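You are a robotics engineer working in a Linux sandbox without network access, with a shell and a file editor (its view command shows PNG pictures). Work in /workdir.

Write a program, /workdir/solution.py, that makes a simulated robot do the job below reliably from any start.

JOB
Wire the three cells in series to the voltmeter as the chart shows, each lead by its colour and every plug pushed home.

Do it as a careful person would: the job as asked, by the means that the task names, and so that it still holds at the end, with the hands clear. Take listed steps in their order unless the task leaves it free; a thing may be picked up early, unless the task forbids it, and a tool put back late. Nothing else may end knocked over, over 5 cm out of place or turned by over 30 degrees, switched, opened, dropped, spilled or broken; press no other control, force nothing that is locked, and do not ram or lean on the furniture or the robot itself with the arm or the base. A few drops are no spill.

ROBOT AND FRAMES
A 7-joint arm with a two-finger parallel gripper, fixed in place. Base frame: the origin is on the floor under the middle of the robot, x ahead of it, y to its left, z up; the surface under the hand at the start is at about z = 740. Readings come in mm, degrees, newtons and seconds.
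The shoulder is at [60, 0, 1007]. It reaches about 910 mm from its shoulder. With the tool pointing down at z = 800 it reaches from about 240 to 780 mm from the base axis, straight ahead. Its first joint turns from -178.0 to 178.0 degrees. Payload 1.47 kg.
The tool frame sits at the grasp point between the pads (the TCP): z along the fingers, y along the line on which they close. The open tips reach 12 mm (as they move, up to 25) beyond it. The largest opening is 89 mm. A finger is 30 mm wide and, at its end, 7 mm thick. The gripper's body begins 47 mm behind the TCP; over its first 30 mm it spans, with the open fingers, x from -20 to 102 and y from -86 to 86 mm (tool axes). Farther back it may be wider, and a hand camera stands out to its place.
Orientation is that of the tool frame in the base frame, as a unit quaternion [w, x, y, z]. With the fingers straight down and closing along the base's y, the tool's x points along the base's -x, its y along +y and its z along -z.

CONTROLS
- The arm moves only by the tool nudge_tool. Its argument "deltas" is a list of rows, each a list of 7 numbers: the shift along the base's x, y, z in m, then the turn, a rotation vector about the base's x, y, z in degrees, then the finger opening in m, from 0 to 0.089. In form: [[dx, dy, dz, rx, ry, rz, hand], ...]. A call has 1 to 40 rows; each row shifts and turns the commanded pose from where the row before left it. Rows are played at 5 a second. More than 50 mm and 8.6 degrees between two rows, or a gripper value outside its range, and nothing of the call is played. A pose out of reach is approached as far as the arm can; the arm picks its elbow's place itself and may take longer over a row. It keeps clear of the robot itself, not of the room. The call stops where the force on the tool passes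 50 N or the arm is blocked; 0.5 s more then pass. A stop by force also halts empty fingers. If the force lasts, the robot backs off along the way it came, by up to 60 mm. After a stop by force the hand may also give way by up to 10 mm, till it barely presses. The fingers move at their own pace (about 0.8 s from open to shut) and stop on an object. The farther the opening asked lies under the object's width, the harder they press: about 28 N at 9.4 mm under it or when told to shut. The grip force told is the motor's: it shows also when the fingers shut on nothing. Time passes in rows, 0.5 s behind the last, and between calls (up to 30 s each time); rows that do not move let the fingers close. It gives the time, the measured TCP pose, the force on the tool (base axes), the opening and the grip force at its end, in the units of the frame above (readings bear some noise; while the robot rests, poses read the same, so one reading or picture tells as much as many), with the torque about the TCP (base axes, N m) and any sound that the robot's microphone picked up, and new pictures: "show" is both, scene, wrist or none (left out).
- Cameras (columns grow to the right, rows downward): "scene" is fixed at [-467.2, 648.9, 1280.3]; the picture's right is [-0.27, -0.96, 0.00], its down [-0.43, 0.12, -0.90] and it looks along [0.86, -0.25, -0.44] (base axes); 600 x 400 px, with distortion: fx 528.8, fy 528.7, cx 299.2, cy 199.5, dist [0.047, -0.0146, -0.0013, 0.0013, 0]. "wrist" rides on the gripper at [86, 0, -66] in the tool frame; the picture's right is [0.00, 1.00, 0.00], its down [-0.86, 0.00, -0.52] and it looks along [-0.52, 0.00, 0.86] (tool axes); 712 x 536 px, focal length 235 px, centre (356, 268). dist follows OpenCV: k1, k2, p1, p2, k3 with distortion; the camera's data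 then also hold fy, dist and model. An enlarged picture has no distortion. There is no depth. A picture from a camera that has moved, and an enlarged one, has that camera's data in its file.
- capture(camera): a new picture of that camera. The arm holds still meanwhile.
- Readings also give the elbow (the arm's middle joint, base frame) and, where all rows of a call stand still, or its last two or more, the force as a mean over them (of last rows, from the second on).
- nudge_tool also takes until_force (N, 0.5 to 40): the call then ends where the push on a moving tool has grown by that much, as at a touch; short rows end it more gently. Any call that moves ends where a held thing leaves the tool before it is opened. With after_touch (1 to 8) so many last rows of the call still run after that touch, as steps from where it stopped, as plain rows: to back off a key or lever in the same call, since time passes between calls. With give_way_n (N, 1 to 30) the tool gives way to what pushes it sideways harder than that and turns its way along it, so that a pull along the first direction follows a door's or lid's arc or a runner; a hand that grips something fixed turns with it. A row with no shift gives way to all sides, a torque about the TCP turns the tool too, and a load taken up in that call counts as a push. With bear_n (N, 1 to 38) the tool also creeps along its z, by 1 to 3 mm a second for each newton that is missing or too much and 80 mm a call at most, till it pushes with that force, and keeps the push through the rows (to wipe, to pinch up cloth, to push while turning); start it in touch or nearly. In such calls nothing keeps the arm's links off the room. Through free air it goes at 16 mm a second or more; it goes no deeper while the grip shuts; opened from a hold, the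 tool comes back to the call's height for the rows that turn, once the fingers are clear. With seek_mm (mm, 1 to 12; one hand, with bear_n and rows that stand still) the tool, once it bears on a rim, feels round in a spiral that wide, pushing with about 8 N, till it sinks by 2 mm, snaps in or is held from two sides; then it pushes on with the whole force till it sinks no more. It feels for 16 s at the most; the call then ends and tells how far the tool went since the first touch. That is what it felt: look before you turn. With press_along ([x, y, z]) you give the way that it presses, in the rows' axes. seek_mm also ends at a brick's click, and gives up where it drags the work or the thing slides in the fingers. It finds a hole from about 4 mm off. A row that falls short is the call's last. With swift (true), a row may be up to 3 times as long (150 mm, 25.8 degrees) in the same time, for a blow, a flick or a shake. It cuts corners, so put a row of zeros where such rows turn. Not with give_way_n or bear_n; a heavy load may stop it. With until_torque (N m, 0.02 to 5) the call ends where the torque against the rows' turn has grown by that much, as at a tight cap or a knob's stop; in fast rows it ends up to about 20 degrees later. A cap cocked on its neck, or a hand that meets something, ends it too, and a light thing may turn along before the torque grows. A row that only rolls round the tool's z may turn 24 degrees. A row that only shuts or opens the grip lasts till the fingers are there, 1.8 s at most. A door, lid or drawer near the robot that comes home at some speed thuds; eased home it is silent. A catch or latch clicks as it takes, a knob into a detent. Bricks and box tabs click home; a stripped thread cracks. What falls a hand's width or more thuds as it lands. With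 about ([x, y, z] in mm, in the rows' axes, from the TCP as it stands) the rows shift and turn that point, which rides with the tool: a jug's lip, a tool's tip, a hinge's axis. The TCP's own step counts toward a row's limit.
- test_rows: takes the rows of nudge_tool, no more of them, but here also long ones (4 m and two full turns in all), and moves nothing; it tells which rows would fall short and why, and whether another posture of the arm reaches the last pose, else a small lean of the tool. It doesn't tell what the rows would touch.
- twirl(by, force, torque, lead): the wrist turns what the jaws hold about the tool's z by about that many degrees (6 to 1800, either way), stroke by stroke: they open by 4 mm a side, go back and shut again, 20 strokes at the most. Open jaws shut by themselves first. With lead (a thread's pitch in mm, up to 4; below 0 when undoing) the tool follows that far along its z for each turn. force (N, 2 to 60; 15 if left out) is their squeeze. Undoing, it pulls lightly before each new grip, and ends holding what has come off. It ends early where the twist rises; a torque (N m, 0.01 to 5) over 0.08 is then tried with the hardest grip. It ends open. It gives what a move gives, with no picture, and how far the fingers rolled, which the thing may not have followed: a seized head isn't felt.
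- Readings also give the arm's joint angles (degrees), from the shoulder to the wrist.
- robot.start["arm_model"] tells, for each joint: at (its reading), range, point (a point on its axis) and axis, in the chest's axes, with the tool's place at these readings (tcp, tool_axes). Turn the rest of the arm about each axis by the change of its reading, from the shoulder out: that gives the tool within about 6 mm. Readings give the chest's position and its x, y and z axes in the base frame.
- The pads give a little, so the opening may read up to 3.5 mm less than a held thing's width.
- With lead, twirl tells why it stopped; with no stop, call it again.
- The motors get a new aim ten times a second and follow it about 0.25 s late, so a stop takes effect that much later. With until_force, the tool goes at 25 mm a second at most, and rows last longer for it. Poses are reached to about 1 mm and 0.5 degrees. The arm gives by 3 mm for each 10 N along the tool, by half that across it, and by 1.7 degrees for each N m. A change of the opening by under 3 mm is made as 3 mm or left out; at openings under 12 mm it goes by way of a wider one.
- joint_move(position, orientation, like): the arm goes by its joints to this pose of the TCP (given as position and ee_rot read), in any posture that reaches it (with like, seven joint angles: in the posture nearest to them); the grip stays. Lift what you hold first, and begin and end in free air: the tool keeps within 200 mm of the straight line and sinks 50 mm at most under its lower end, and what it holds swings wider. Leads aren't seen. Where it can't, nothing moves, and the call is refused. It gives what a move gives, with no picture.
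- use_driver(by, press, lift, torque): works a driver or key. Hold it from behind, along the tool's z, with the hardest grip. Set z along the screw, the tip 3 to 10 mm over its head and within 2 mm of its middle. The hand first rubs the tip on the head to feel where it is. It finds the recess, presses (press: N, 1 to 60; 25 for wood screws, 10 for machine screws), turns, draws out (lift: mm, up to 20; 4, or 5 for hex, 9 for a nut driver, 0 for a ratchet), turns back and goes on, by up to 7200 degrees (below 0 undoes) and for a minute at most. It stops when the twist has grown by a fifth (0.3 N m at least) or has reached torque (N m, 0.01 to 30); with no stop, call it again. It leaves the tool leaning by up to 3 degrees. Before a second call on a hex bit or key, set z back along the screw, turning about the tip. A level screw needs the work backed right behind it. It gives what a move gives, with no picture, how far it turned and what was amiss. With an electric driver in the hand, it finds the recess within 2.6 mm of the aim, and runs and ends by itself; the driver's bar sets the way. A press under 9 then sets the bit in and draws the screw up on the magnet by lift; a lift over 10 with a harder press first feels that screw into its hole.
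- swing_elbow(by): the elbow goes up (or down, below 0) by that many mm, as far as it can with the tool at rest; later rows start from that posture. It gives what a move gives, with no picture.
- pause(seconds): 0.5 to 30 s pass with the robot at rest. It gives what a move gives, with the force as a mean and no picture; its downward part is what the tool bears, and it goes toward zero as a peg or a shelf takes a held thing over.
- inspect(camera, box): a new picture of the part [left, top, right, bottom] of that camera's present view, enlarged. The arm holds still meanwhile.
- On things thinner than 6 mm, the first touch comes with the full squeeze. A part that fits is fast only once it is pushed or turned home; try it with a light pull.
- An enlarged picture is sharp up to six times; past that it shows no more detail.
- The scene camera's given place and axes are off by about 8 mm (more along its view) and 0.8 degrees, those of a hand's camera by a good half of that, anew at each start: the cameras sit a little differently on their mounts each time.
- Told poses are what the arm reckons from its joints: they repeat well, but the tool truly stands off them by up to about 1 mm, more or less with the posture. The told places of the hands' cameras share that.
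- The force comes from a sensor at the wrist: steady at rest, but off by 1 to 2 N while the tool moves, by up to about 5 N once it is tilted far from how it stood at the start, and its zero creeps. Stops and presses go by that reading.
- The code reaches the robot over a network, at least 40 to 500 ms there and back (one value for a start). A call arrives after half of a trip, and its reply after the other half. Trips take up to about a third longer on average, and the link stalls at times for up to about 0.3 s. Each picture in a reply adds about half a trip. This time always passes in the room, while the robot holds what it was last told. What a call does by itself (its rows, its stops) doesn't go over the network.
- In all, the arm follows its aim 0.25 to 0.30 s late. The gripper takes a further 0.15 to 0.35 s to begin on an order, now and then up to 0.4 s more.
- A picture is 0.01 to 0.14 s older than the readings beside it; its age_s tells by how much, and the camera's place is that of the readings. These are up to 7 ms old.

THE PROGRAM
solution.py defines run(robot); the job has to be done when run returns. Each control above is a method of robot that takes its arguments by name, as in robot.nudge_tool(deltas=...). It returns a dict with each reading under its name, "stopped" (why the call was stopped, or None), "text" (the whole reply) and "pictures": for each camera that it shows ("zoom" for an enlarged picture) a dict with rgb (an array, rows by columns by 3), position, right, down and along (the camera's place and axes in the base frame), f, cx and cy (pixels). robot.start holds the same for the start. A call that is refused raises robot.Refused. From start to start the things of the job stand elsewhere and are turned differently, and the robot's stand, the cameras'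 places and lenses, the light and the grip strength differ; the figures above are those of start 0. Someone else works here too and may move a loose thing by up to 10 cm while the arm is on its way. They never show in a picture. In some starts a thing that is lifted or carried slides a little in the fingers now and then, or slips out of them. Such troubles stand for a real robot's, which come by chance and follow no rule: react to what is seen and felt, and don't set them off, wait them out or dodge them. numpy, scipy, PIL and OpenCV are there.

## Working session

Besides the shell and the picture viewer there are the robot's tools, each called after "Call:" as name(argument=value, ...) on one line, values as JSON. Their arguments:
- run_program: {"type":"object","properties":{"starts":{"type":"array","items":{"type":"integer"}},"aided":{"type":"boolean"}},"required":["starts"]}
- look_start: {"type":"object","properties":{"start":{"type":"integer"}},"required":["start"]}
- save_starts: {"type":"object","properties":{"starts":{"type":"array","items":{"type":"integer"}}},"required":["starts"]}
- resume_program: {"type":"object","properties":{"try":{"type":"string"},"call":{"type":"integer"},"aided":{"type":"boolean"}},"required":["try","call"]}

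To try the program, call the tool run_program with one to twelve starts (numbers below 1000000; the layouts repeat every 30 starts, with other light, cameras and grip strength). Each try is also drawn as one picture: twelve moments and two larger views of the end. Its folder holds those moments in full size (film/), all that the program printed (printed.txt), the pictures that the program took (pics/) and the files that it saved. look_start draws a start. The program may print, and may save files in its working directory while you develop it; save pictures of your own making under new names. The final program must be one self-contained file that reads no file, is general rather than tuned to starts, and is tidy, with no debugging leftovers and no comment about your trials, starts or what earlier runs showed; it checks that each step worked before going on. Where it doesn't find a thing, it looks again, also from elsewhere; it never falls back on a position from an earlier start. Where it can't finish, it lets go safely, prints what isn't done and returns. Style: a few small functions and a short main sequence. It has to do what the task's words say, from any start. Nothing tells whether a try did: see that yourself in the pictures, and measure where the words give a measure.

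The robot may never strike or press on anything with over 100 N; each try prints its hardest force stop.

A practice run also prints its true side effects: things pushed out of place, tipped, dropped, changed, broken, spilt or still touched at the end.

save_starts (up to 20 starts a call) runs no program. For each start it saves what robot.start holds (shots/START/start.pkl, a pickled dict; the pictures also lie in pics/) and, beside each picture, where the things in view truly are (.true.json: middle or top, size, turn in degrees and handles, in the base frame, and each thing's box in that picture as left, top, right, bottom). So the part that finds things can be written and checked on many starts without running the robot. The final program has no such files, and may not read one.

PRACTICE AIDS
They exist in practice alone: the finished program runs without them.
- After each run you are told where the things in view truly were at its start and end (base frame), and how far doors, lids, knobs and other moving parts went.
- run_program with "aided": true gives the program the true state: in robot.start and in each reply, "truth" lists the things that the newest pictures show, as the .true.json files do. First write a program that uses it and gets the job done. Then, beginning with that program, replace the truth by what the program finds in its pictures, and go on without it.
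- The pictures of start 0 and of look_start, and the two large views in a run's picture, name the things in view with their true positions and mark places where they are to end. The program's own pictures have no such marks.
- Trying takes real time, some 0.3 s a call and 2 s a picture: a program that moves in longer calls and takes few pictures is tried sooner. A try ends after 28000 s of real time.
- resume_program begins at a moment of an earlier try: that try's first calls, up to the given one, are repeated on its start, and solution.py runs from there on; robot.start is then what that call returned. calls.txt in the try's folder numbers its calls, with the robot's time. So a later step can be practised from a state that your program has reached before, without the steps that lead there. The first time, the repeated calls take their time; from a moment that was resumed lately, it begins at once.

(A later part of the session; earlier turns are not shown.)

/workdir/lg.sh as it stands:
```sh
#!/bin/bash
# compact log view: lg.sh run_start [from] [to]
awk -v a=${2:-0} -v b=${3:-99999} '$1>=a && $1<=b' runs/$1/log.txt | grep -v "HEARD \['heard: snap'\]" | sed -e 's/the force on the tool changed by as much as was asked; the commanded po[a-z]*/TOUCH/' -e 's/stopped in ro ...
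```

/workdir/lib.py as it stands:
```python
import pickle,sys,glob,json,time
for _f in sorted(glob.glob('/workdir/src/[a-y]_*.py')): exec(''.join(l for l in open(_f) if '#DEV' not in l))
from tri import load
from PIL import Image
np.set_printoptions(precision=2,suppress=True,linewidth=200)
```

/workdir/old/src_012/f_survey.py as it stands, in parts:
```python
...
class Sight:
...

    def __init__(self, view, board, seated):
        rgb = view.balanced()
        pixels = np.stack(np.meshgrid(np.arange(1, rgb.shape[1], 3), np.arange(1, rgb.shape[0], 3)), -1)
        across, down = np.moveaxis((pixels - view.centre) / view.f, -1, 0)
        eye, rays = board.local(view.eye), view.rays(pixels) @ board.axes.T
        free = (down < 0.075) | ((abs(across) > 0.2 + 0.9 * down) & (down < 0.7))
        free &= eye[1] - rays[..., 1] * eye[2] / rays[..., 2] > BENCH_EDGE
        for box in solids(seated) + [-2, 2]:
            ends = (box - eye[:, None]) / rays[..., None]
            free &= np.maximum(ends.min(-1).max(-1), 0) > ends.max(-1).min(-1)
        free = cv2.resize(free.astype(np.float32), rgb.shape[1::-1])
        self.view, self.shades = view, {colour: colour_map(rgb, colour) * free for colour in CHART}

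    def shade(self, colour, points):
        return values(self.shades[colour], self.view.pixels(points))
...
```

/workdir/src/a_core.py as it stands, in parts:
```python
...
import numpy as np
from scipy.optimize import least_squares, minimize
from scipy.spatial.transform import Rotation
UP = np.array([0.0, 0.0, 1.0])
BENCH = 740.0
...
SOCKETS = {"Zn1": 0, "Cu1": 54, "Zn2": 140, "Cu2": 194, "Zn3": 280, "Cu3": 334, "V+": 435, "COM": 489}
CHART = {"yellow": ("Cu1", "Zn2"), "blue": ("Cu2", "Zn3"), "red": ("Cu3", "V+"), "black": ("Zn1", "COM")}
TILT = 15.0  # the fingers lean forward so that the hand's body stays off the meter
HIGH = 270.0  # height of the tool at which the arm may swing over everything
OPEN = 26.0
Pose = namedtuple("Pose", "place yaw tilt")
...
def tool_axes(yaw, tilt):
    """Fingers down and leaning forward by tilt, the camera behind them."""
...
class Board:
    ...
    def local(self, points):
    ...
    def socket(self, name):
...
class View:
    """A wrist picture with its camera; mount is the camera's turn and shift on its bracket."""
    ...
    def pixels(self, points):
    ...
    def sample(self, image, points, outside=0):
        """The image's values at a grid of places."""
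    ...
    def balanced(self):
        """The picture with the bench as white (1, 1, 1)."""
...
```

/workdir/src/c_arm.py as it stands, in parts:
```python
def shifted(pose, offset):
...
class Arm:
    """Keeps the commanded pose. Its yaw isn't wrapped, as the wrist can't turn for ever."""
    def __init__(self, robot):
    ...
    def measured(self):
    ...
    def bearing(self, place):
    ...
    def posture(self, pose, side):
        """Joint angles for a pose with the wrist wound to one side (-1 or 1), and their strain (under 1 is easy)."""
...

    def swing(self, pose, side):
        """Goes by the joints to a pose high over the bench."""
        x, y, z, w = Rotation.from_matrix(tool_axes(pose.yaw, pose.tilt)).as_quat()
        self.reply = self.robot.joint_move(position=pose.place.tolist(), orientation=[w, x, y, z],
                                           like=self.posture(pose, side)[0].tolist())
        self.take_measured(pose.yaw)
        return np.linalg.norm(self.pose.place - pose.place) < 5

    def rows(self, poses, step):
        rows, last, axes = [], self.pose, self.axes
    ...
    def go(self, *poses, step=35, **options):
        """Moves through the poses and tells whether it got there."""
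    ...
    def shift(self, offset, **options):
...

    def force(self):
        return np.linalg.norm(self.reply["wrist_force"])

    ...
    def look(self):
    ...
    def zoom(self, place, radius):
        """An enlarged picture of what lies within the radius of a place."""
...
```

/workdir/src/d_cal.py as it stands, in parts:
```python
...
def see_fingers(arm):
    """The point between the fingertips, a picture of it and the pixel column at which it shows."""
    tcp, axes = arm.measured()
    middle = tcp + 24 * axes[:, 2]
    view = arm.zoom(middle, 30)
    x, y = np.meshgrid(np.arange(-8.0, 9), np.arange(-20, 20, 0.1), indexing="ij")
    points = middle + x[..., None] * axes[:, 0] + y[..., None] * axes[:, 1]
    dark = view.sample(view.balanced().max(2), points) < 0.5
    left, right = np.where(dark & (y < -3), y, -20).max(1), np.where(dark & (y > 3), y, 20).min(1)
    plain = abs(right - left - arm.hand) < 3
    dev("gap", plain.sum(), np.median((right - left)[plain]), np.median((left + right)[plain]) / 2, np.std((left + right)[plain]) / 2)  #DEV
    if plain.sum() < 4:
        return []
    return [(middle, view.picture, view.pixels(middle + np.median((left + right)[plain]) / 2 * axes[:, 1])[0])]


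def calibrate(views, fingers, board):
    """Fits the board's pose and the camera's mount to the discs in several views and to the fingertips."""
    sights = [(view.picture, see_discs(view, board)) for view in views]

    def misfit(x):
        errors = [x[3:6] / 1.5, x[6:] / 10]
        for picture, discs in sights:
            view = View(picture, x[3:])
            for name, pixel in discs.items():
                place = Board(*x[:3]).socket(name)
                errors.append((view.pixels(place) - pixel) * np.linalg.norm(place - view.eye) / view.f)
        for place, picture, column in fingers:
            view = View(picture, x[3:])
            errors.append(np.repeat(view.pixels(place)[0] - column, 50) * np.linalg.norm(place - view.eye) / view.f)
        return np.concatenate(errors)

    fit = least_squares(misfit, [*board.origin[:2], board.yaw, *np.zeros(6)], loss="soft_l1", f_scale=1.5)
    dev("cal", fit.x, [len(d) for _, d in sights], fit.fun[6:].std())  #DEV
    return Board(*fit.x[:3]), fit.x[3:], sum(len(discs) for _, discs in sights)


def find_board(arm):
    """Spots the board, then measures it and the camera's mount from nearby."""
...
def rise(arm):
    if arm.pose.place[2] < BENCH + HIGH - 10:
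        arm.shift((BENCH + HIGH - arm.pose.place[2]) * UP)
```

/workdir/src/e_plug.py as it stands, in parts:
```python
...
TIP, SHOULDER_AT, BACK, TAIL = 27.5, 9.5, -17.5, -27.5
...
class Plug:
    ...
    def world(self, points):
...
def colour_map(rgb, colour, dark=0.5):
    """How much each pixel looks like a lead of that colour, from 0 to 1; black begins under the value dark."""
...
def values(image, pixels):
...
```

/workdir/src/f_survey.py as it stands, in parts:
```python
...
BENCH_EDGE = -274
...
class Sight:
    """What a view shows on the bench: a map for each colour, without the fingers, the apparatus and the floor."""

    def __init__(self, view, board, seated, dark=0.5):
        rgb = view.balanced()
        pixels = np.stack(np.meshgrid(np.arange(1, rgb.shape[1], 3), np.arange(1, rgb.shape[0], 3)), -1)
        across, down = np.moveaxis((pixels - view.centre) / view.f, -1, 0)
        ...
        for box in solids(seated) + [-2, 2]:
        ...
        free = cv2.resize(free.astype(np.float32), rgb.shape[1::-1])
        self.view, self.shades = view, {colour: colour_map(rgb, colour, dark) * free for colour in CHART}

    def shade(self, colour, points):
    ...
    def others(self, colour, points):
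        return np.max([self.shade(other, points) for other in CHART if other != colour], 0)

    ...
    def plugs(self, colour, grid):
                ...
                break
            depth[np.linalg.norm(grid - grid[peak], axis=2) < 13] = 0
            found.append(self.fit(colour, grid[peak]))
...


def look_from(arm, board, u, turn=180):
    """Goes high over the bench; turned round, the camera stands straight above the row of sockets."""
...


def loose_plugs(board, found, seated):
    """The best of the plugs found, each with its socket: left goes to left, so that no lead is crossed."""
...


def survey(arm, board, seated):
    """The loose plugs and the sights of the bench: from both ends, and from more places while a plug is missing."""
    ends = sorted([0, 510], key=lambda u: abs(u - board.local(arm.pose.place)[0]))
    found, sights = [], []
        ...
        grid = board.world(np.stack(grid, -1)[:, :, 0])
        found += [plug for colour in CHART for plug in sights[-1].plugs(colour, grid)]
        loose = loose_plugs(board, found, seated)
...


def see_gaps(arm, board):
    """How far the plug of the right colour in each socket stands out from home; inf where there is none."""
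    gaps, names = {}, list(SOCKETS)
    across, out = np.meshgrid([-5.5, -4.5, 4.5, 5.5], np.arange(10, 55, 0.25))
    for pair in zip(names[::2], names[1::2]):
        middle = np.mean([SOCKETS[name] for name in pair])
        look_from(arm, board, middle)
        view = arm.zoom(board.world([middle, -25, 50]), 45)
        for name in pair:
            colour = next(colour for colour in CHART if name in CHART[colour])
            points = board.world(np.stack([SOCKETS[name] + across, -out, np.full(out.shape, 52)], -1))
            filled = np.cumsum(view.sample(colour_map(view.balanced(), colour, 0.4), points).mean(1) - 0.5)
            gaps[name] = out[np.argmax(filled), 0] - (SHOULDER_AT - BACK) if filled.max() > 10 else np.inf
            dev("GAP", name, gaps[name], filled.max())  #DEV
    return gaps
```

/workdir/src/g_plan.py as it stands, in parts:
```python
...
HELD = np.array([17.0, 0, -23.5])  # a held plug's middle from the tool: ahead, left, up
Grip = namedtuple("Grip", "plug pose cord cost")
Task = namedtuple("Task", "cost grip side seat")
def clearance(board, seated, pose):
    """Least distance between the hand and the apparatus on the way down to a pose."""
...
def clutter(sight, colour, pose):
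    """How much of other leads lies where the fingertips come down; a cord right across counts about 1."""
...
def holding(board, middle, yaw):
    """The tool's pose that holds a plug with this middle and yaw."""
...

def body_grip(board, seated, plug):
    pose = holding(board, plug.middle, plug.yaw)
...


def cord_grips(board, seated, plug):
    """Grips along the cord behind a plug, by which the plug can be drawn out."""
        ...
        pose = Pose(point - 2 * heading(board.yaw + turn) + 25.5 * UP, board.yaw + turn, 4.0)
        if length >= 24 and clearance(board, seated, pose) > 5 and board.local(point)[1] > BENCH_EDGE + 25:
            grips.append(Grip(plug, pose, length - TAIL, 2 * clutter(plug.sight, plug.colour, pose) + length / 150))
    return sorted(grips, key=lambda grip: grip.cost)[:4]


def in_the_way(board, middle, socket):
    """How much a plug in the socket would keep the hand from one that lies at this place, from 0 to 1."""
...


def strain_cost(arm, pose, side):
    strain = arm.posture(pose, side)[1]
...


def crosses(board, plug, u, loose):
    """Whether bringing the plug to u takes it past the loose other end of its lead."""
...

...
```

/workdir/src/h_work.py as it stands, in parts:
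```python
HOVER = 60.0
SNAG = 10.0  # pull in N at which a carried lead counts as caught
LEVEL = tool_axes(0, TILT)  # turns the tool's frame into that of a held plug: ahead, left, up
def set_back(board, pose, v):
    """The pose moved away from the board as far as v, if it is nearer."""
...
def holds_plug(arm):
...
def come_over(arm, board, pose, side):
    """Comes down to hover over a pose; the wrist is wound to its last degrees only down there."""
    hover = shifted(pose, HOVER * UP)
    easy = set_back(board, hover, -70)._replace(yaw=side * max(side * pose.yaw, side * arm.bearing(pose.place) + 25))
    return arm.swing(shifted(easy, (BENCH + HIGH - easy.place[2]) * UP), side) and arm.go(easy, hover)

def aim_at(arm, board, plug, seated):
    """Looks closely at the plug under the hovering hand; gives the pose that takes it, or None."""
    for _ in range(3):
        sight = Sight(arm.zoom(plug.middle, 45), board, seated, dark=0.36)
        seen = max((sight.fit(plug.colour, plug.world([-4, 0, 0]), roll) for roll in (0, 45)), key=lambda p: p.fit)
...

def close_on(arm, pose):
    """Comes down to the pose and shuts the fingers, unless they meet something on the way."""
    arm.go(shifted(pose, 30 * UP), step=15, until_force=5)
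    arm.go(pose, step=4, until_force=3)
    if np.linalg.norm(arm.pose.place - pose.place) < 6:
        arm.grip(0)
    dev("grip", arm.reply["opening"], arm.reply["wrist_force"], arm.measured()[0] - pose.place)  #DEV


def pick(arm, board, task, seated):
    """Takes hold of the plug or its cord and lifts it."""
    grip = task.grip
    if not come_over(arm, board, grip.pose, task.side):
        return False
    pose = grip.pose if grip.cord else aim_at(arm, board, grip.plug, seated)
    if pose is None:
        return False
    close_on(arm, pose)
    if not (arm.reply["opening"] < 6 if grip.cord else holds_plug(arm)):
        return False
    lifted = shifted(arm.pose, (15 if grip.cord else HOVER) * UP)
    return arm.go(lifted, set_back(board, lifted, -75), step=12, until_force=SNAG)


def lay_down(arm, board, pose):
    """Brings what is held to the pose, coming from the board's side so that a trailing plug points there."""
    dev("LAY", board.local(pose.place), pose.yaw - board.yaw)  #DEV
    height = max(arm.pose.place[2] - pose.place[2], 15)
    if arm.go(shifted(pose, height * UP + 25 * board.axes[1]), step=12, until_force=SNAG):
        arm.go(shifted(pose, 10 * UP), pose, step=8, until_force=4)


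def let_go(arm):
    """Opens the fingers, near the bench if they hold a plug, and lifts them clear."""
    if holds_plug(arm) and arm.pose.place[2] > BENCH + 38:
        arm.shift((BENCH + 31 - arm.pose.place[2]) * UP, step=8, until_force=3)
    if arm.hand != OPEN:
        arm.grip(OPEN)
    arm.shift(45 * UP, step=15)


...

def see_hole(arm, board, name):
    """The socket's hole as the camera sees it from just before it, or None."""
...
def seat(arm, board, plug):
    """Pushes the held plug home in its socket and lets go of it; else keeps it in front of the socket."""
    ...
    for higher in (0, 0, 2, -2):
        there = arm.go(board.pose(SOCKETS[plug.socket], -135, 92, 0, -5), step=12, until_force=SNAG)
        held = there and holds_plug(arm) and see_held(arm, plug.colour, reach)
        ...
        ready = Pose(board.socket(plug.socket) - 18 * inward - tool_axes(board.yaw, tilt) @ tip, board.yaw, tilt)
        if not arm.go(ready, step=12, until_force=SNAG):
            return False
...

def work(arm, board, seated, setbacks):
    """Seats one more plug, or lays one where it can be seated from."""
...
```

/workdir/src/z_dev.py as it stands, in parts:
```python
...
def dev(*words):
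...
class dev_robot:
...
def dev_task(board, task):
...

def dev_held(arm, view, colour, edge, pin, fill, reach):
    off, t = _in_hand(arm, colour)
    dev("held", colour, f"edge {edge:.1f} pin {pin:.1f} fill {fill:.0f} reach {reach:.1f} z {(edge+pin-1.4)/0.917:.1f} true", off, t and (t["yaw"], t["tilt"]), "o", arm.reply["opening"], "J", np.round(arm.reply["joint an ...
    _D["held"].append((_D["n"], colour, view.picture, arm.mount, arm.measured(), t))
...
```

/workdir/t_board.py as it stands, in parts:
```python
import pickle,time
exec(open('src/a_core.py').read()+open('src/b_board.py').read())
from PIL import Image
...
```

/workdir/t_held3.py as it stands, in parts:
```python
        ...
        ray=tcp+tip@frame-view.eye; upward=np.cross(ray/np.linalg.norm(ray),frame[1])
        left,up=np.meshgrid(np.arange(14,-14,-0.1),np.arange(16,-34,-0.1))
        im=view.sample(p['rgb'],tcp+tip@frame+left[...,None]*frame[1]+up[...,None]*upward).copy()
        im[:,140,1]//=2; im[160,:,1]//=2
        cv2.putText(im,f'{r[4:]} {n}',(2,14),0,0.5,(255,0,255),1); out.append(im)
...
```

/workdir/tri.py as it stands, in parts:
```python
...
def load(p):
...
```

View /workdir/v/a.png

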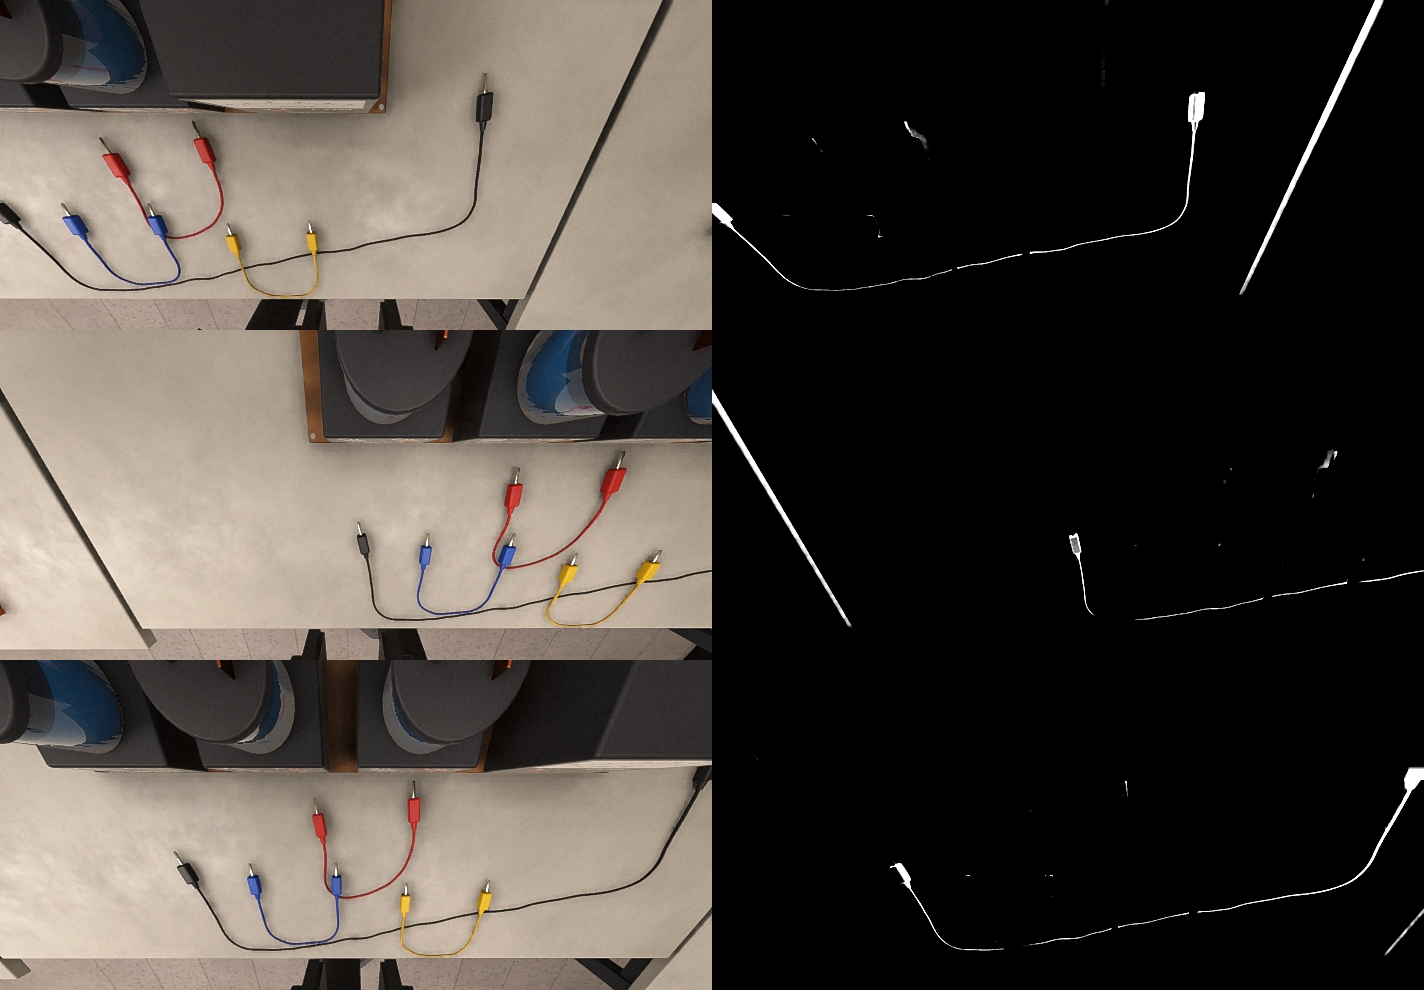

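```bash
cd /workdir && python3 - <<'EOF'
def sub(path, old, new):
    s=open(path).read()
    assert s.count(old)==1, (path, old, s.count(old))
    open(path,'w').write(s.replace(old,new))
def between(path, a, b, new):
    s=open(path).read(); i=s.index(a); j=s.index(b,i) if b else len(s)
    open(path,'w').write(s[:i]+new+s[j:])

p='src/c_arm.py'
sub(p,'''        self.reply = self.robot.joint_move(position=pose.place.tolist(), orientation=[w, x, y, z],
                                           like=self.posture(pose, side)[0].tolist())
''','''        try:
            self.reply = self.robot.joint_move(position=pose.place.tolist(), orientation=[w, x, y, z],
                                               like=self.posture(pose, side)[0].tolist())
        except self.robot.Refused:
            return False
''')
sub(p,'''    def swing(self''','''    def eased(self, pose, side):
        """The pose turned as far as the wrist needs to stay off its stop."""
        return pose._replace(yaw=side * max(side * pose.yaw, side * self.bearing(pose.place) + 25))

    def swing(self''')
sub(p,'''    def force(self):''','''    def to_height(self, height, **options):
        return self.shift((BENCH + height - self.pose.place[2]) * UP, **options)

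    def force(self):''')

p='src/d_cal.py'
between(p,'    view = arm.zoom(middle, 30)','def calibrate','''    view = arm.zoom(middle, 38)
    x, y = np.arange(-8.0, 9), np.arange(-32, 32, 0.1)
    points = middle + x[:, None, None] * axes[:, 0] + y[:, None] * axes[:, 1]
    dark = (view.sample(view.balanced().max(2), points) < 0.4).mean(0)
    slope = np.gradient(gaussian_filter1d(dark, 4))
    pairs = (slope - slope[:, None]) * (abs(y - y[:, None] - arm.hand) < 5)
    left, right = y[list(np.unravel_index(np.argmax(pairs), pairs.shape))]
    dev("gap", pairs.max(), right - left, (left + right) / 2)  #DEV
    if pairs.max() < 0.08:
        return []
    return [(middle, view.picture, view.pixels(middle + (left + right) / 2 * axes[:, 1])[0])]


''')
sub(p,'''        arm.shift((BENCH + HIGH - arm.pose.place[2]) * UP)''','''        arm.to_height(HIGH, step=25)''')
sub('src/a_core.py','from scipy.optimize','from scipy.ndimage import gaussian_filter1d\nfrom scipy.optimize')

p='src/e_plug.py'
sub(p,'dark=0.5)','dark=0.6)')

p='src/f_survey.py'
sub(p,'def __init__(self, view, board, seated, dark=0.5):','def __init__(self, view, board, seated):')
sub(p,'''colour_map(rgb, colour, dark) * free for colour in CHART}
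''','''colour_map(rgb, colour) * free for colour in CHART}
        self.unshadowed = {**self.shades, "black": colour_map(rgb, "black", 0.38) * free}
''')
sub(p,'''        return np.max([self.shade(other, points) for other in CHART if other != colour], 0)''',
'''        return np.max([values(self.unshadowed[other], self.view.pixels(points)) for other in CHART if other != colour], 0)''')
sub(p,'axis=2) < 13] = 0','axis=2) < 17] = 0')
between(p,'def look_from','def loose_plugs','''def look_from(arm, board, u, v=-96, turn=180):
    """Goes high over the bench; turned round, the camera stands straight above the row of sockets."""
    rise(arm)
    return arm.swing(board.pose(u, v, HIGH + 15, turn, 0), 1 if turn or u > 200 else -1)


''')
between(p,'    ends = sorted([0, 510]','        found +=','''    ends = sorted([(0,), (510,)], key=lambda end: abs(end[0] - board.local(arm.pose.place)[0]))
    found, sights = [], []
    for station in (*ends, (250,), (590, -20), (400, -96, 0), (100, -96, 0), (-80, -20)):
        look_from(arm, board, *station)
        sights.append(Sight(arm.look(), board, seated))
        grid = np.meshgrid(station[0] + np.arange(-300, 300), np.arange(BENCH_EDGE, 200), 7)
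        grid = board.world(np.stack(grid, -1)[:, :, 0])
''')
between(p,'def see_gaps',None,'''def see_gaps(arm, board):
    """For each socket with a plug of the right colour in it: how much farther that stands out than the others."""
    lengths, names = {}, list(SOCKETS)
    across, out = np.meshgrid(np.arange(-12, 12, 0.25), np.arange(12, 55, 0.25))
    for pair in zip(names[::2], names[1::2]):
        middle = np.mean([SOCKETS[name] for name in pair])
        look_from(arm, board, middle, -105)
        view = arm.zoom(board.world([middle, -25, 50]), 45)
        for colour, name in [(colour, name) for colour in CHART for name in CHART[colour] if name in pair]:
            points = board.world(np.stack([SOCKETS[name] + across, -out, np.full(out.shape, 52)], -1))
            width = 0.25 * (view.sample(colour_map(view.balanced(), colour), points) > 0.5).sum(1)
            body = np.cumsum(np.clip(width - 11, -2, 2))
            dev("GAP", name, out[np.argmax(body), 0] - 27, body.max(), width[20], width[-1])  #DEV
            if body.max() > 50 and width[-1] < 11:
                lengths[name] = out[np.argmax(body), 0]
    usual = np.clip(np.median([SHOULDER_AT - BACK, *lengths.values()]), 25, 29)
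    return {name: length - usual for name, length in lengths.items()}
''')

p='src/g_plan.py'
between(p,'def body_grip','def cord_grips','''def shelter(board, place, sockets):
    """How much the cords from these sockets hang over a place: 1 within the loop of a short lead."""
    u, v, _ = board.local(place)
    spans = [(SOCKETS[name], SOCKETS[name], 0.4) for name in sockets]
    spans += [(SOCKETS[a], SOCKETS[b], 1) for a, b in map(CHART.get, SHORT) if {a, b} <= sockets]
    across = max((most * np.clip(2 + min(u - left, right - u) / 20, 0, 1) for left, right, most in spans), default=0)
    return across * np.clip((v + 170) / 35, 0, 1)


def body_grip(board, seated, plug):
    pose = holding(board, plug.middle, plug.yaw)
    room = clearance(board, seated, pose)
    covered = plug.sight.others(plug.colour, plug.world(list(product(range(-20, 9, 2), (-3, 0, 3), [8])))).mean()
    cost = clutter(plug.sight, plug.colour, pose) + 25 * covered + 4 * max(0.7 - plug.fit, 0) + max(16 - room, 0)
    return Grip(plug, pose, 0, cost + 8 * shelter(board, plug.middle, seated) ** 2 if room > 3 else np.inf)


''')
sub(p,'''            grips.append(Grip(plug, pose, length - TAIL, 2 * clutter(plug.sight, plug.colour, pose) + length / 150))''',
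'''            cost = 2 * clutter(plug.sight, plug.colour, pose) + 8 * shelter(board, point, seated) ** 2 + length / 150
            grips.append(Grip(plug, pose, length - TAIL, cost))''')
sub(p,'clearance(board, seated, pose) > 5 and','clearance(board, seated, pose) > 12 and')
between(p,'def in_the_way','def strain_cost','')
between(p,'def crosses',None,'''def other_ends(plug, loose):
    """The other plug of a short lead, if it is loose: it follows where this one is drawn."""
    return [other for other in loose if other.colour == plug.colour and plug.colour in SHORT and other is not plug]


def crosses(board, plug, u, loose):
    """Whether bringing the plug to u takes it past the loose other end of its lead."""
    return any((SOCKETS[other.socket] - SOCKETS[plug.socket]) * (board.local(other.middle)[0] - u) < 0
               for other in other_ends(plug, loose))


def trapped(board, plug, by, loose):
    """How much wiring the plug 'by' would keep the hand from this one; little if its other end can draw it out."""
    if plug.colour == by.colour:
        return shelter(board, plug.middle, {by.socket})
    sockets = set(CHART[by.colour]) if by.colour in SHORT else {by.socket}
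    towed = any(shelter(board, other.middle, sockets) < 0.3 and not crosses(board, other, SOCKETS[other.socket], loose)
                for other in other_ends(plug, loose))
    return shelter(board, plug.middle, sockets) * (0.1 if towed else 1)


def home(board, socket):
    return holding(board, board.socket(socket) - SHOULDER_AT * board.axes[1], board.yaw)


def tasks_for(arm, board, plug, loose, seated, setbacks):
    """The ways to seat a plug, and to lay it elsewhere if it blocks another lead or is hard to take or to bring."""
    def taking(grip, side):
        tried = sum(np.linalg.norm(place - grip.pose.place) < 20 for place in setbacks)
        return grip.cost + 2.5 * tried + strain_cost(arm, grip.pose, side)

    grip, others = body_grip(board, seated, plug), [other for other in loose if other is not plug]
    take = {side: taking(grip, side) for side in (-1, 1)}
    bring = {side: take[side] + strain_cost(arm, home(board, plug.socket), side) for side in (-1, 1)}
    crossing = 3 * crosses(board, plug, SOCKETS[plug.socket], loose)
    trouble = crossing + 2 * len(other_ends(plug, loose)) + sum(8 * trapped(board, o, plug, loose) for o in others)
    blocks = any(trapped(board, plug, other, loose) > 0.45 for other in others)
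    by_cord = cord_grips(board, seated, plug) if min(take.values()) > 2 else []
    for side in (-1, 1):
        yield Task(bring[side] + trouble, grip, side, True)
        if blocks or min(bring.values()) > take[side] + 2:
            yield Task(take[side] + 5 + crossing, grip, side, False)
        yield from (Task(6 + taking(other, side), other, side, False) for other in by_cord)


def choose(arm, board, loose, seated, setbacks):
    """The easiest next task, or None."""
    tasks = [task for plug in loose for task in tasks_for(arm, board, plug, loose, seated, setbacks)]
    dev_tasks(board, tasks)  #DEV
    return min((task for task in tasks if np.isfinite(task.cost)), key=lambda task: task.cost, default=None)


def detour(arm, board, task, loose, seated):
    """Poses that tow the other end of the held lead round the finished loops, if one lies between."""
    to = SOCKETS[task.grip.plug.socket]
    for other in other_ends(task.grip.plug, loose):
        between = np.linspace(board.local(other.middle)[0], to, 12)
        if any(shelter(board, board.world([u, -100, 0]), seated) > 0.5 for u in between):
            lane = board.local(arm.pose.place)[0], to + 80 * np.sign(to - SOCKETS[other.socket])
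            return [arm.eased(board.pose(u, -205, 88, 0, 5), task.side) for u in lane]
    return []


def free_spot(arm, board, task, loose, seated, sights):
    """The tool's pose that lays the held plug where it is easy to take again and in no other lead's way."""
    plug = task.grip.plug

    def lay(u, v):
        middle = board.world([u, v, 7])
        pose = holding(board, middle, arm.bearing(middle) + 8 * task.side)
        if task.grip.cord:
            pose = Pose(middle - task.grip.cord * board.axes[1] + 22 * UP, board.yaw, task.grip.pose.tilt)
        cost = max(clutter(sight, plug.colour, pose) for sight in sights) + 3 * crosses(board, plug, u, loose)
        cost += 5 * shelter(board, middle, set(SOCKETS) - set(CHART[plug.colour]))
        cost += sum(3 * (np.linalg.norm(other.middle - middle) < (30 if other is plug else 50)) for other in loose)
        cost += np.linalg.norm(middle - plug.middle) / 300 + abs(u - SOCKETS[plug.socket]) / 600
        cost += max(BENCH_EDGE + 30 - (v - task.grip.cord), 0) / 20
        for name in seated & set(CHART[plug.colour]) if plug.colour in SHORT else []:
            cost += max(np.linalg.norm(middle - board.socket(name)) - 200, 0)
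            cost += 3 * ((u - SOCKETS[name]) * (SOCKETS[plug.socket] - SOCKETS[name]) < 0)
        return cost, pose

    spots = sorted((lay(u, v) for u in range(-80, 590, 20) for v in (-90, -140, -190)), key=lambda spot: spot[0])
    return min(spots[:25], key=lambda spot: spot[0] + min(strain_cost(arm, spot[1], task.side), 9))[1]
''')
sub('src/a_core.py','TILT = 15.0','SHORT = ("yellow", "blue", "red")\nTILT = 15.0')

p='src/h_work.py'
sub(p,'SNAG = 10.0','SNAG = 7.0')
sub(p,'''    easy = set_back(board, hover, -70)._replace(yaw=side * max(side * pose.yaw, side * arm.bearing(pose.place) + 25))
    return arm.swing(shifted(easy, (BENCH + HIGH - easy.place[2]) * UP), side) and arm.go(easy, hover)''',
'''    easy = arm.eased(set_back(board, hover, -70), side)
    return arm.swing(shifted(easy, (BENCH + HIGH - easy.place[2]) * UP), side) and arm.go(easy, hover, step=25)''')
sub(p,', board, seated, dark=0.36)',', board, seated)')
between(p,'def close_on','def see_hole','''def close_on(arm, pose):
    """Comes down to the pose and shuts the fingers, unless they meet something on the way."""
    if arm.go(shifted(pose, 30 * UP), step=15, until_force=5):
        arm.go(pose, step=4, until_force=3)
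    if np.linalg.norm(arm.pose.place - pose.place) < 6:
        arm.grip(0)
    dev("grip", arm.reply["opening"], arm.reply["wrist_force"], arm.measured()[0] - pose.place)  #DEV


def take(arm, board, task, seated):
    """Takes hold of the plug or its cord."""
    grip = task.grip
    if not come_over(arm, board, grip.pose, task.side):
        return False
    pose = grip.pose if grip.cord else aim_at(arm, board, grip.plug, seated)
    if pose is not None:
        close_on(arm, pose)
    return arm.reply["opening"] < 6 if grip.cord else holds_plug(arm)


def carry(arm, *poses):
    """Brings what is held through the poses; stops where the lead is caught or leaves the fingers."""
    return arm.go(*poses, step=12, until_force=SNAG)


def lay_down(arm, board, pose, lead_in=0.0):
    """Puts what is held down at the pose; a lead-in from the board's side makes a trailing plug point there."""
    dev("LAY", board.local(pose.place), pose.yaw - board.yaw)  #DEV
    if not carry(arm, shifted(pose, max(arm.pose.place[2] - pose.place[2], 15) * UP + lead_in * board.axes[1])):
        return False
    arm.go(shifted(pose, 10 * UP), pose, step=8, until_force=4)
    return True


def let_go(arm):
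    """Opens the fingers, near the bench if they hold a plug, and lifts them clear of the cords."""
    if holds_plug(arm) and arm.pose.place[2] > BENCH + 40:
        arm.to_height(31, step=8, until_force=3)
    if arm.hand != OPEN:
        arm.grip(OPEN)
    for pull in (SNAG, 15, 30):
        if arm.to_height(200, step=12, until_force=pull):
            break
        arm.shift(-30 * UP, step=8, until_force=4)
        arm.grip(OPEN + 14)
        arm.grip(OPEN)


def find_pin(patch):
    """The column of a pin that stands up from the patch's first row against the bench, and its number of rows."""
    bench = np.median(patch, 1, keepdims=True)
    contrast = np.minimum(np.abs(patch - bench).max(2) / bench.mean(2), 0.12)
    column = 9 + np.argmax(np.convolve(contrast[:12].mean(0), np.ones(19), "valid"))
    return column, np.argmax(np.cumsum(contrast[:, column - 9:column + 10].mean(1) - 0.06))


def see_held(arm, colour, reach):
    """The tip in the tool frame and the pitch of the held plug, which stands out by reach; None if it sits badly."""
    tcp, axes = arm.measured()
    frame, tip = LEVEL @ axes.T, HELD + [TIP + reach, 0, 0]
    view = arm.zoom(tcp + (HELD + [8, 0, 0]) @ frame, 30)
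    ray = tcp + tip @ frame - view.eye
    upward = np.cross(ray / np.linalg.norm(ray), frame[1])
    left, up = np.arange(-5, 5.1, 0.2), np.arange(-14, 22, 0.1)
    points = tcp + tip @ frame + left[:, None] * frame[1] + up[:, None, None] * upward
    filled = np.cumsum(view.sample(colour_map(view.balanced(), colour), points[:-80]) - 0.5, 0)
    edge = int(np.percentile(filled.argmax(0), 35))
    column, rows = find_pin(view.sample(view.balanced(), points[edge + 3:edge + 70]))
    aside, pin = (0, 3.4) if arm.reply["opening"] > 17 else (left[column], 0.1 * (rows + 3))
    dev_held(arm, view, colour, up[edge], pin, filled[edge].mean(), reach, aside)  #DEV
    if filled[edge].mean() < 8 or not 1 < pin < 5:
        return None
    tip += [0, aside, (up[edge] + pin - 1.4) / (upward @ frame[2])]
    return tip @ LEVEL, 0.0 if abs(pin - 3.3) < 0.6 else 4 * (pin - 3.3)


''')
sub(p,'''        there = arm.go(board.pose(SOCKETS[plug.socket], -135, 92, 0, -5), step=12, until_force=SNAG)''','''        there = carry(arm, board.pose(SOCKETS[plug.socket], -135, 92, 0, -5))''')
sub(p,'''        if not arm.go(ready, step=12, until_force=SNAG):''','''        if not carry(arm, ready):''')
between(p,'def work(',None,'''def press_again(arm, board, socket, gap):
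    """Takes a plug that stands out of its socket and pushes it home."""
    pose = shifted(home(board, socket), -gap * board.axes[1])
    rise(arm)
    if come_over(arm, board, pose, min((-1, 1), key=lambda side: arm.posture(pose, side)[1])):
        close_on(arm, pose)
    if holds_plug(arm):
        arm.shift((gap + 15) * board.axes[1], step=2, until_force=26)
        dev("again", socket, board.local(arm.measured()[0]), "snap" in arm.reply["text"])  #DEV
    arm.grip(OPEN)
    let_go(arm)


def work(arm, board, seated, setbacks):
    """Seats one more plug, or lays one where it is easier to seat. Tells whether there was anything to try."""
    loose, sights = survey(arm, board, seated)
    task = choose(arm, board, loose, seated, setbacks)
    dev_task(board, task)  #DEV
    if task is None:
        return False
    setbacks.append(task.grip.pose.place)
    if take(arm, board, task, seated):
        origin, lifted = arm.pose, shifted(arm.pose, (15 if task.grip.cord else HOVER) * UP)
        way = detour(arm, board, task, loose, seated) if task.seat else []
        if carry(arm, lifted, set_back(board, lifted, -75), *way) and task.seat and seat(arm, board, task.grip.plug):
            seated.add(task.grip.plug.socket)
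        elif task.grip.cord or holds_plug(arm):
            caught = arm.reply["stopped"]
            if caught or not lay_down(arm, board, free_spot(arm, board, task, loose, seated, sights), 25):
                lay_down(arm, board, origin)
    let_go(arm)
    return True


def wire(arm, board):
    """Seats the plugs, looks each one over and mends what is amiss. Gives the sockets that aren't done."""
    seated, setbacks = set(), []
    for passes_left in (2, 1, 0):
        while len(seated) < len(SOCKETS) and len(setbacks) < 16 and work(arm, board, seated, setbacks):
            pass
        gaps = see_gaps(arm, board)
        print("rounds", len(setbacks), *(f"{gap:.1f}" for gap in gaps.values()))  #DEV
        seated, amiss = set(gaps), [name for name in SOCKETS if gaps.get(name, np.inf) > 1.5]
        if not amiss or not passes_left:
            return amiss
        for name in seated.intersection(amiss):
            press_again(arm, board, name, gaps[name])


def run(robot):
    robot = dev_robot(robot)  #DEV
    arm = Arm(robot)
    board = find_board(arm)
    if board is None:
        print("Not done: the cells and the meter weren't found, so no lead is plugged in.")
        return
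    amiss = wire(arm, board)
    print("Not done: no plug is home in " + ", ".join(amiss) + "." if amiss else "All eight plugs are home.")
''')
p='src/z_dev.py'
sub(p,'def dev_held(arm, view, colour, edge, pin, fill, reach):','def dev_held(arm, view, colour, edge, pin, fill, reach, aside):')
sub(p,'reach {reach:.1f} z','reach {reach:.1f} y {aside:.1f} z')
open(p,'a').write('''

def dev_tasks(board, tasks):
    best = {}
    for t in sorted(tasks, key=lambda t: t.cost):
        best.setdefault((t.grip.plug.socket, "s" if t.seat else "c" if t.grip.cord else "l"), t)
    dev("opts", *[f"{k[0]}:{k[1]}{'+' if t.side > 0 else '-'}{t.cost:.1f}" for k, t in best.items()])
''')
EOF
./build.sh dev
cat > t_held2.py <<'EOF'
from lib import *
class A: pass
rows=[]
for r in sys.argv[1:]:
    o=[]
    for n,c,p,m,(tcp,ax),t in pickle.load(open(f'runs/{r}/held.pkl','rb')):
        a=A(); a.measured=lambda:(tcp,ax); a.zoom=lambda *k:View(p,m); a.reply={'opening':14}
        h=see_held(a,c,0)
        if t is None: o.append(f'{n}{c[:3]}:{h and (LEVEL@h[0]-HELD)[1:].round(1)}'); continue
        off=tool_axes(0,TILT)@ax.T@(t['centre']-tcp)-HELD; pitch=t['tilt']-70
        if h is None: o.append(f'{n}{c[:3]}:None p{pitch}'); continue
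        e=LEVEL@h[0]-HELD
        o.append(f'{n}{c[:3]}:y{e[1]:.1f} dz{e[2]-off[2]-TIP*np.radians(pitch):.1f} p{h[1]:.0f}/{pitch}')
    print(r,' | '.join(o))
EOF
python3 t_held2.py 013_start{0,1,3,4,8,14} 012_start0
```

```text
1023 solution.py
013_start0 31bla:y0.2 dz0.3 p0/0 | 52bla:y0.0 dz1.4 p0/0 | 73red:y0.2 dz0.1 p0/0 | 94red:y-0.4 dz-0.5 p0/0 | 115yel:y-0.2 dz-0.5 p0/0 | 122yel:y0.0 dz0.2 p0/0 | 143blu:y0.6 dz-0.5 p0/1 | 164blu:y0.0 dz-0.9 p0/0 | 185yel:y0.6 dz-0.0 p0/-1
013_start1 27red:y0.0 dz-0.5 p0/0 | 48bla:y0.2 dz0.2 p0/0 | 69red:y-0.4 dz0.2 p0/0 | 76red:y0.0 dz-0.5 p0/0 | 97bla:y-0.6 dz0.3 p0/0 | 104bla:y0.0 dz0.1 p0/0 | 141yel:y-0.2 dz-0.0 p0/0 | 162blu:y-1.0 dz-0.9 p0/1 | 183blu:y-3.2 dz-1.5 p-6/0 | 215yel:y0.0 dz1.7 p-6/-3 | 222yel:y0.4 dz1.7 p-6/-3 | 231yel:y0.0 dz-0.1 p-6/-2
013_start3 27bla:y-0.6 dz0.0 p-3/0 | 48blu:y-0.6 dz0.9 p-3/-1 | 69red:y-0.8 dz0.3 p-3/0 | 90blu:y-1.0 dz0.3 p0/0 | 173red:y-1.2 dz-1.6 p-4/-1 | 194yel:y-0.8 dz-0.0 p-3/0 | 215yel:y-1.0 dz-0.0 p0/0 | 253bla:y-0.2 dz-0.4 p-3/0
013_start4 33bla:y0.2 dz-0.1 p0/0 | 40bla:y0.2 dz-0.3 p0/0 | 61bla:y0.2 dz-0.5 p0/0 | 83red:y0.8 dz-0.2 p0/2 | 104blu:y0.6 dz-0.0 p0/2 | 125yel:y0.6 dz-1.3 p0/0 | 146yel:y0.4 dz-1.3 p0/0 | 167blu:y0.6 dz-0.0 p0/2 | 206red:y0.0 dz0.2 p3/3
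013_start8 27yel:y0.2 dz-0.4 p0/0 | 48bla:y-0.8 dz-0.3 p0/0 | 69bla:y-0.2 dz-0.2 p0/0 | 108yel:y-0.2 dz0.0 p0/-1 | 126yel:y-0.6 dz0.3 p-3/-2 | 144yel:y0.2 dz-0.3 p-5/-5 | 181blu:y-0.2 dz0.2 p0/-1 | 202red:y-3.2 dz-0.2 p0/0 | 223red:y-0.2 dz0.5 p0/0 | 244blu:y-0.2 dz-0.3 p3/2
013_start14 27red:y2.0 dz-0.2 p0/0 | 86blu:y1.8 dz0.5 p0/0 | 93blu:y2.0 dz-0.2 p0/0 | 111blu:y1.8 dz0.1 p0/0 | 118blu:y1.6 dz-0.1 p0/0 | 139yel:y2.0 dz0.5 p0/0 | 166red:None p-11 | 184red:y1.8 dz-0.2 p0/0 | 191red:y1.8 dz0.1 p0/0 | 209red:y1.6 dz0.2 p0/0 | 216red:y2.0 dz-0.7 p0/0 | 234yel:None p-11 | 252blu:y1.6 dz0.1 p0/0 | 259blu:y1.6 dz-0.4 p0/0 | 280yel:y2.4 dz-0.1 p0/-1
012_start0 27bla:y0.2 dz0.8 p0/0 | 49bla:y0.0 dz0.2 p0/0 | 71red:y0.2 dz-0.7 p0/0 | 93red:y0.0 dz-0.5 p0/0 | 115yel:y0.4 dz0.6 p0/0 | 137blu:y0.4 dz-0.7 p0/1 | 159blu:y0.4 dz-0.3 p0/0 | 167blu:y-0.2 dz-0.2 p0/-2 | 175blu:y0.6 dz-0.3 p-4/-4 | 200yel:y-0.2 dz0.4 p0/0 | 208yel:y0.2 dz0.9 p0/-2 | 216yel:y0.2 dz0.9 p-3/-3 | 241yel:y0.4 dz0.7 p0/0 | 263blu:y-0.2 dz-1.1 p0/0
```

```bash
cd /workdir && sed -i 's/np.arange(16,-34,-0.1)/np.arange(12,-12,-0.1)/; s/im\[160,:,1\]/im[120,:,1]/' t_held3.py && python3 t_held3.py 013_start1:162,183,215,222,231,97 013_start8:202,48,144 013_start0:52,115,164 013_start3:27,48,173,194 013_start4:125,146; for s in 0 1 4 8; do ./lg.sh 013_start$s | grep -E "poke|hole" | awk '{if($3=="hole") h=$4" "$5" "$6; else printf "%s %s %s %s %s; ", $1,h,$4,$5,$6}'; echo; done
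```

```text
35 COM 0.84 0.15 [-0.6 -6.7 -0.4]; 56 Zn1 0.16 0.35 [-0.5 -6.3 -0.7]; 77 V+ 1.06 0.40 [-0.1 -6.9 -0.3]; 98 Cu3 0.78 0.03 [-0. -8.5 0.; 119 Cu1 0.62 0.33 [-0.1 -1.3 0.2]; 126 Cu1 0.46 0.26 [-0.2 -6.9 -0.3]; 147 Zn3 0.54 0.10 [-0.4 -7.9 0.4]; 168 Cu2 0.22 -0.15 [-0.7 -8.6 0.3]; 189 Zn2 0.40 0.08 [-0.1 -7.3 -0.2]; 
31 V+ -0.39 0.10 [0. -8.4 0.5]; 52 COM -0.46 -0.02 [0.1 -7.9 0.3]; 73 Cu3 -0.04 -0.08 [0.8 -1.3 0.3]; 80 Cu3 -0.44 -0.01 [0.1 -10.3 -0.1]; 101 Zn1 0.11 -0.48 [0.4 0.2 -0.5]; 108 Zn1 -0.19 -0.48 [0.4 -10.5 -0.7]; 145 Zn2 -0.05 -0.38 [0.2 -7.3 -0.2]; 166 Zn3 -0.42 -0.24 [0.2 -7.6 0.5]; 187 Cu2 -0.13 -0.29 [0.2 -10.9 0.1]; 219 Cu1 -0.18 -0.14 [-0.1 3.8 0.8]; 226 Cu1 -0.27 -0.04 [-0.3 -5.6 0.2]; 235 Cu1 -0.09 0.05 [0.2 -9.4 0.2]; 
37 Zn1 0.14 0.19 [-0.2 -1.1 0.3]; 44 Zn1 0.29 -0.00 [-0.1 -7.4 -0.1]; 65 COM -0.44 0.15 [-0.1 -7.9 0.3]; 87 V+ -0.45 0.37 [-0.3 -8.3 0.1]; 108 Cu2 0.04 0.61 [-0.5 -7. 0.3]; 129 Cu1 -0.24 -0.37 [-0.2 -8.3 0.7]; 150 Zn2 -0.11 0.12 [-0.5 -11.2 1.4]; 171 Zn3 -0.51 -0.12 [-0.4 -6.6 -0.; 210 Cu3 -0.08 0.55 [-0.2 -8.2 0.3]; 
31 Cu1 0.04 -0.65 [0.1 -6.8 -0.2]; 52 COM -0.58 0.22 [0. -8.8 0.6]; 73 Zn1 -0.06 -0.09 [0.5 -10.5 0.6]; 148 Zn2 -0.15 0.10 [-0.1 -10.4 0.1]; 185 Zn3 -0.28 0.09 [0. -10.7 0.5]; 206 Cu3 -0.38 0.16 [0.2 -7.9 0.3]; 227 V+ -0.32 0.28 [0.5 -7.9 0.2]; 248 Cu2 -0.21 -0.51 [0. -7.6 0.2]; 
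```

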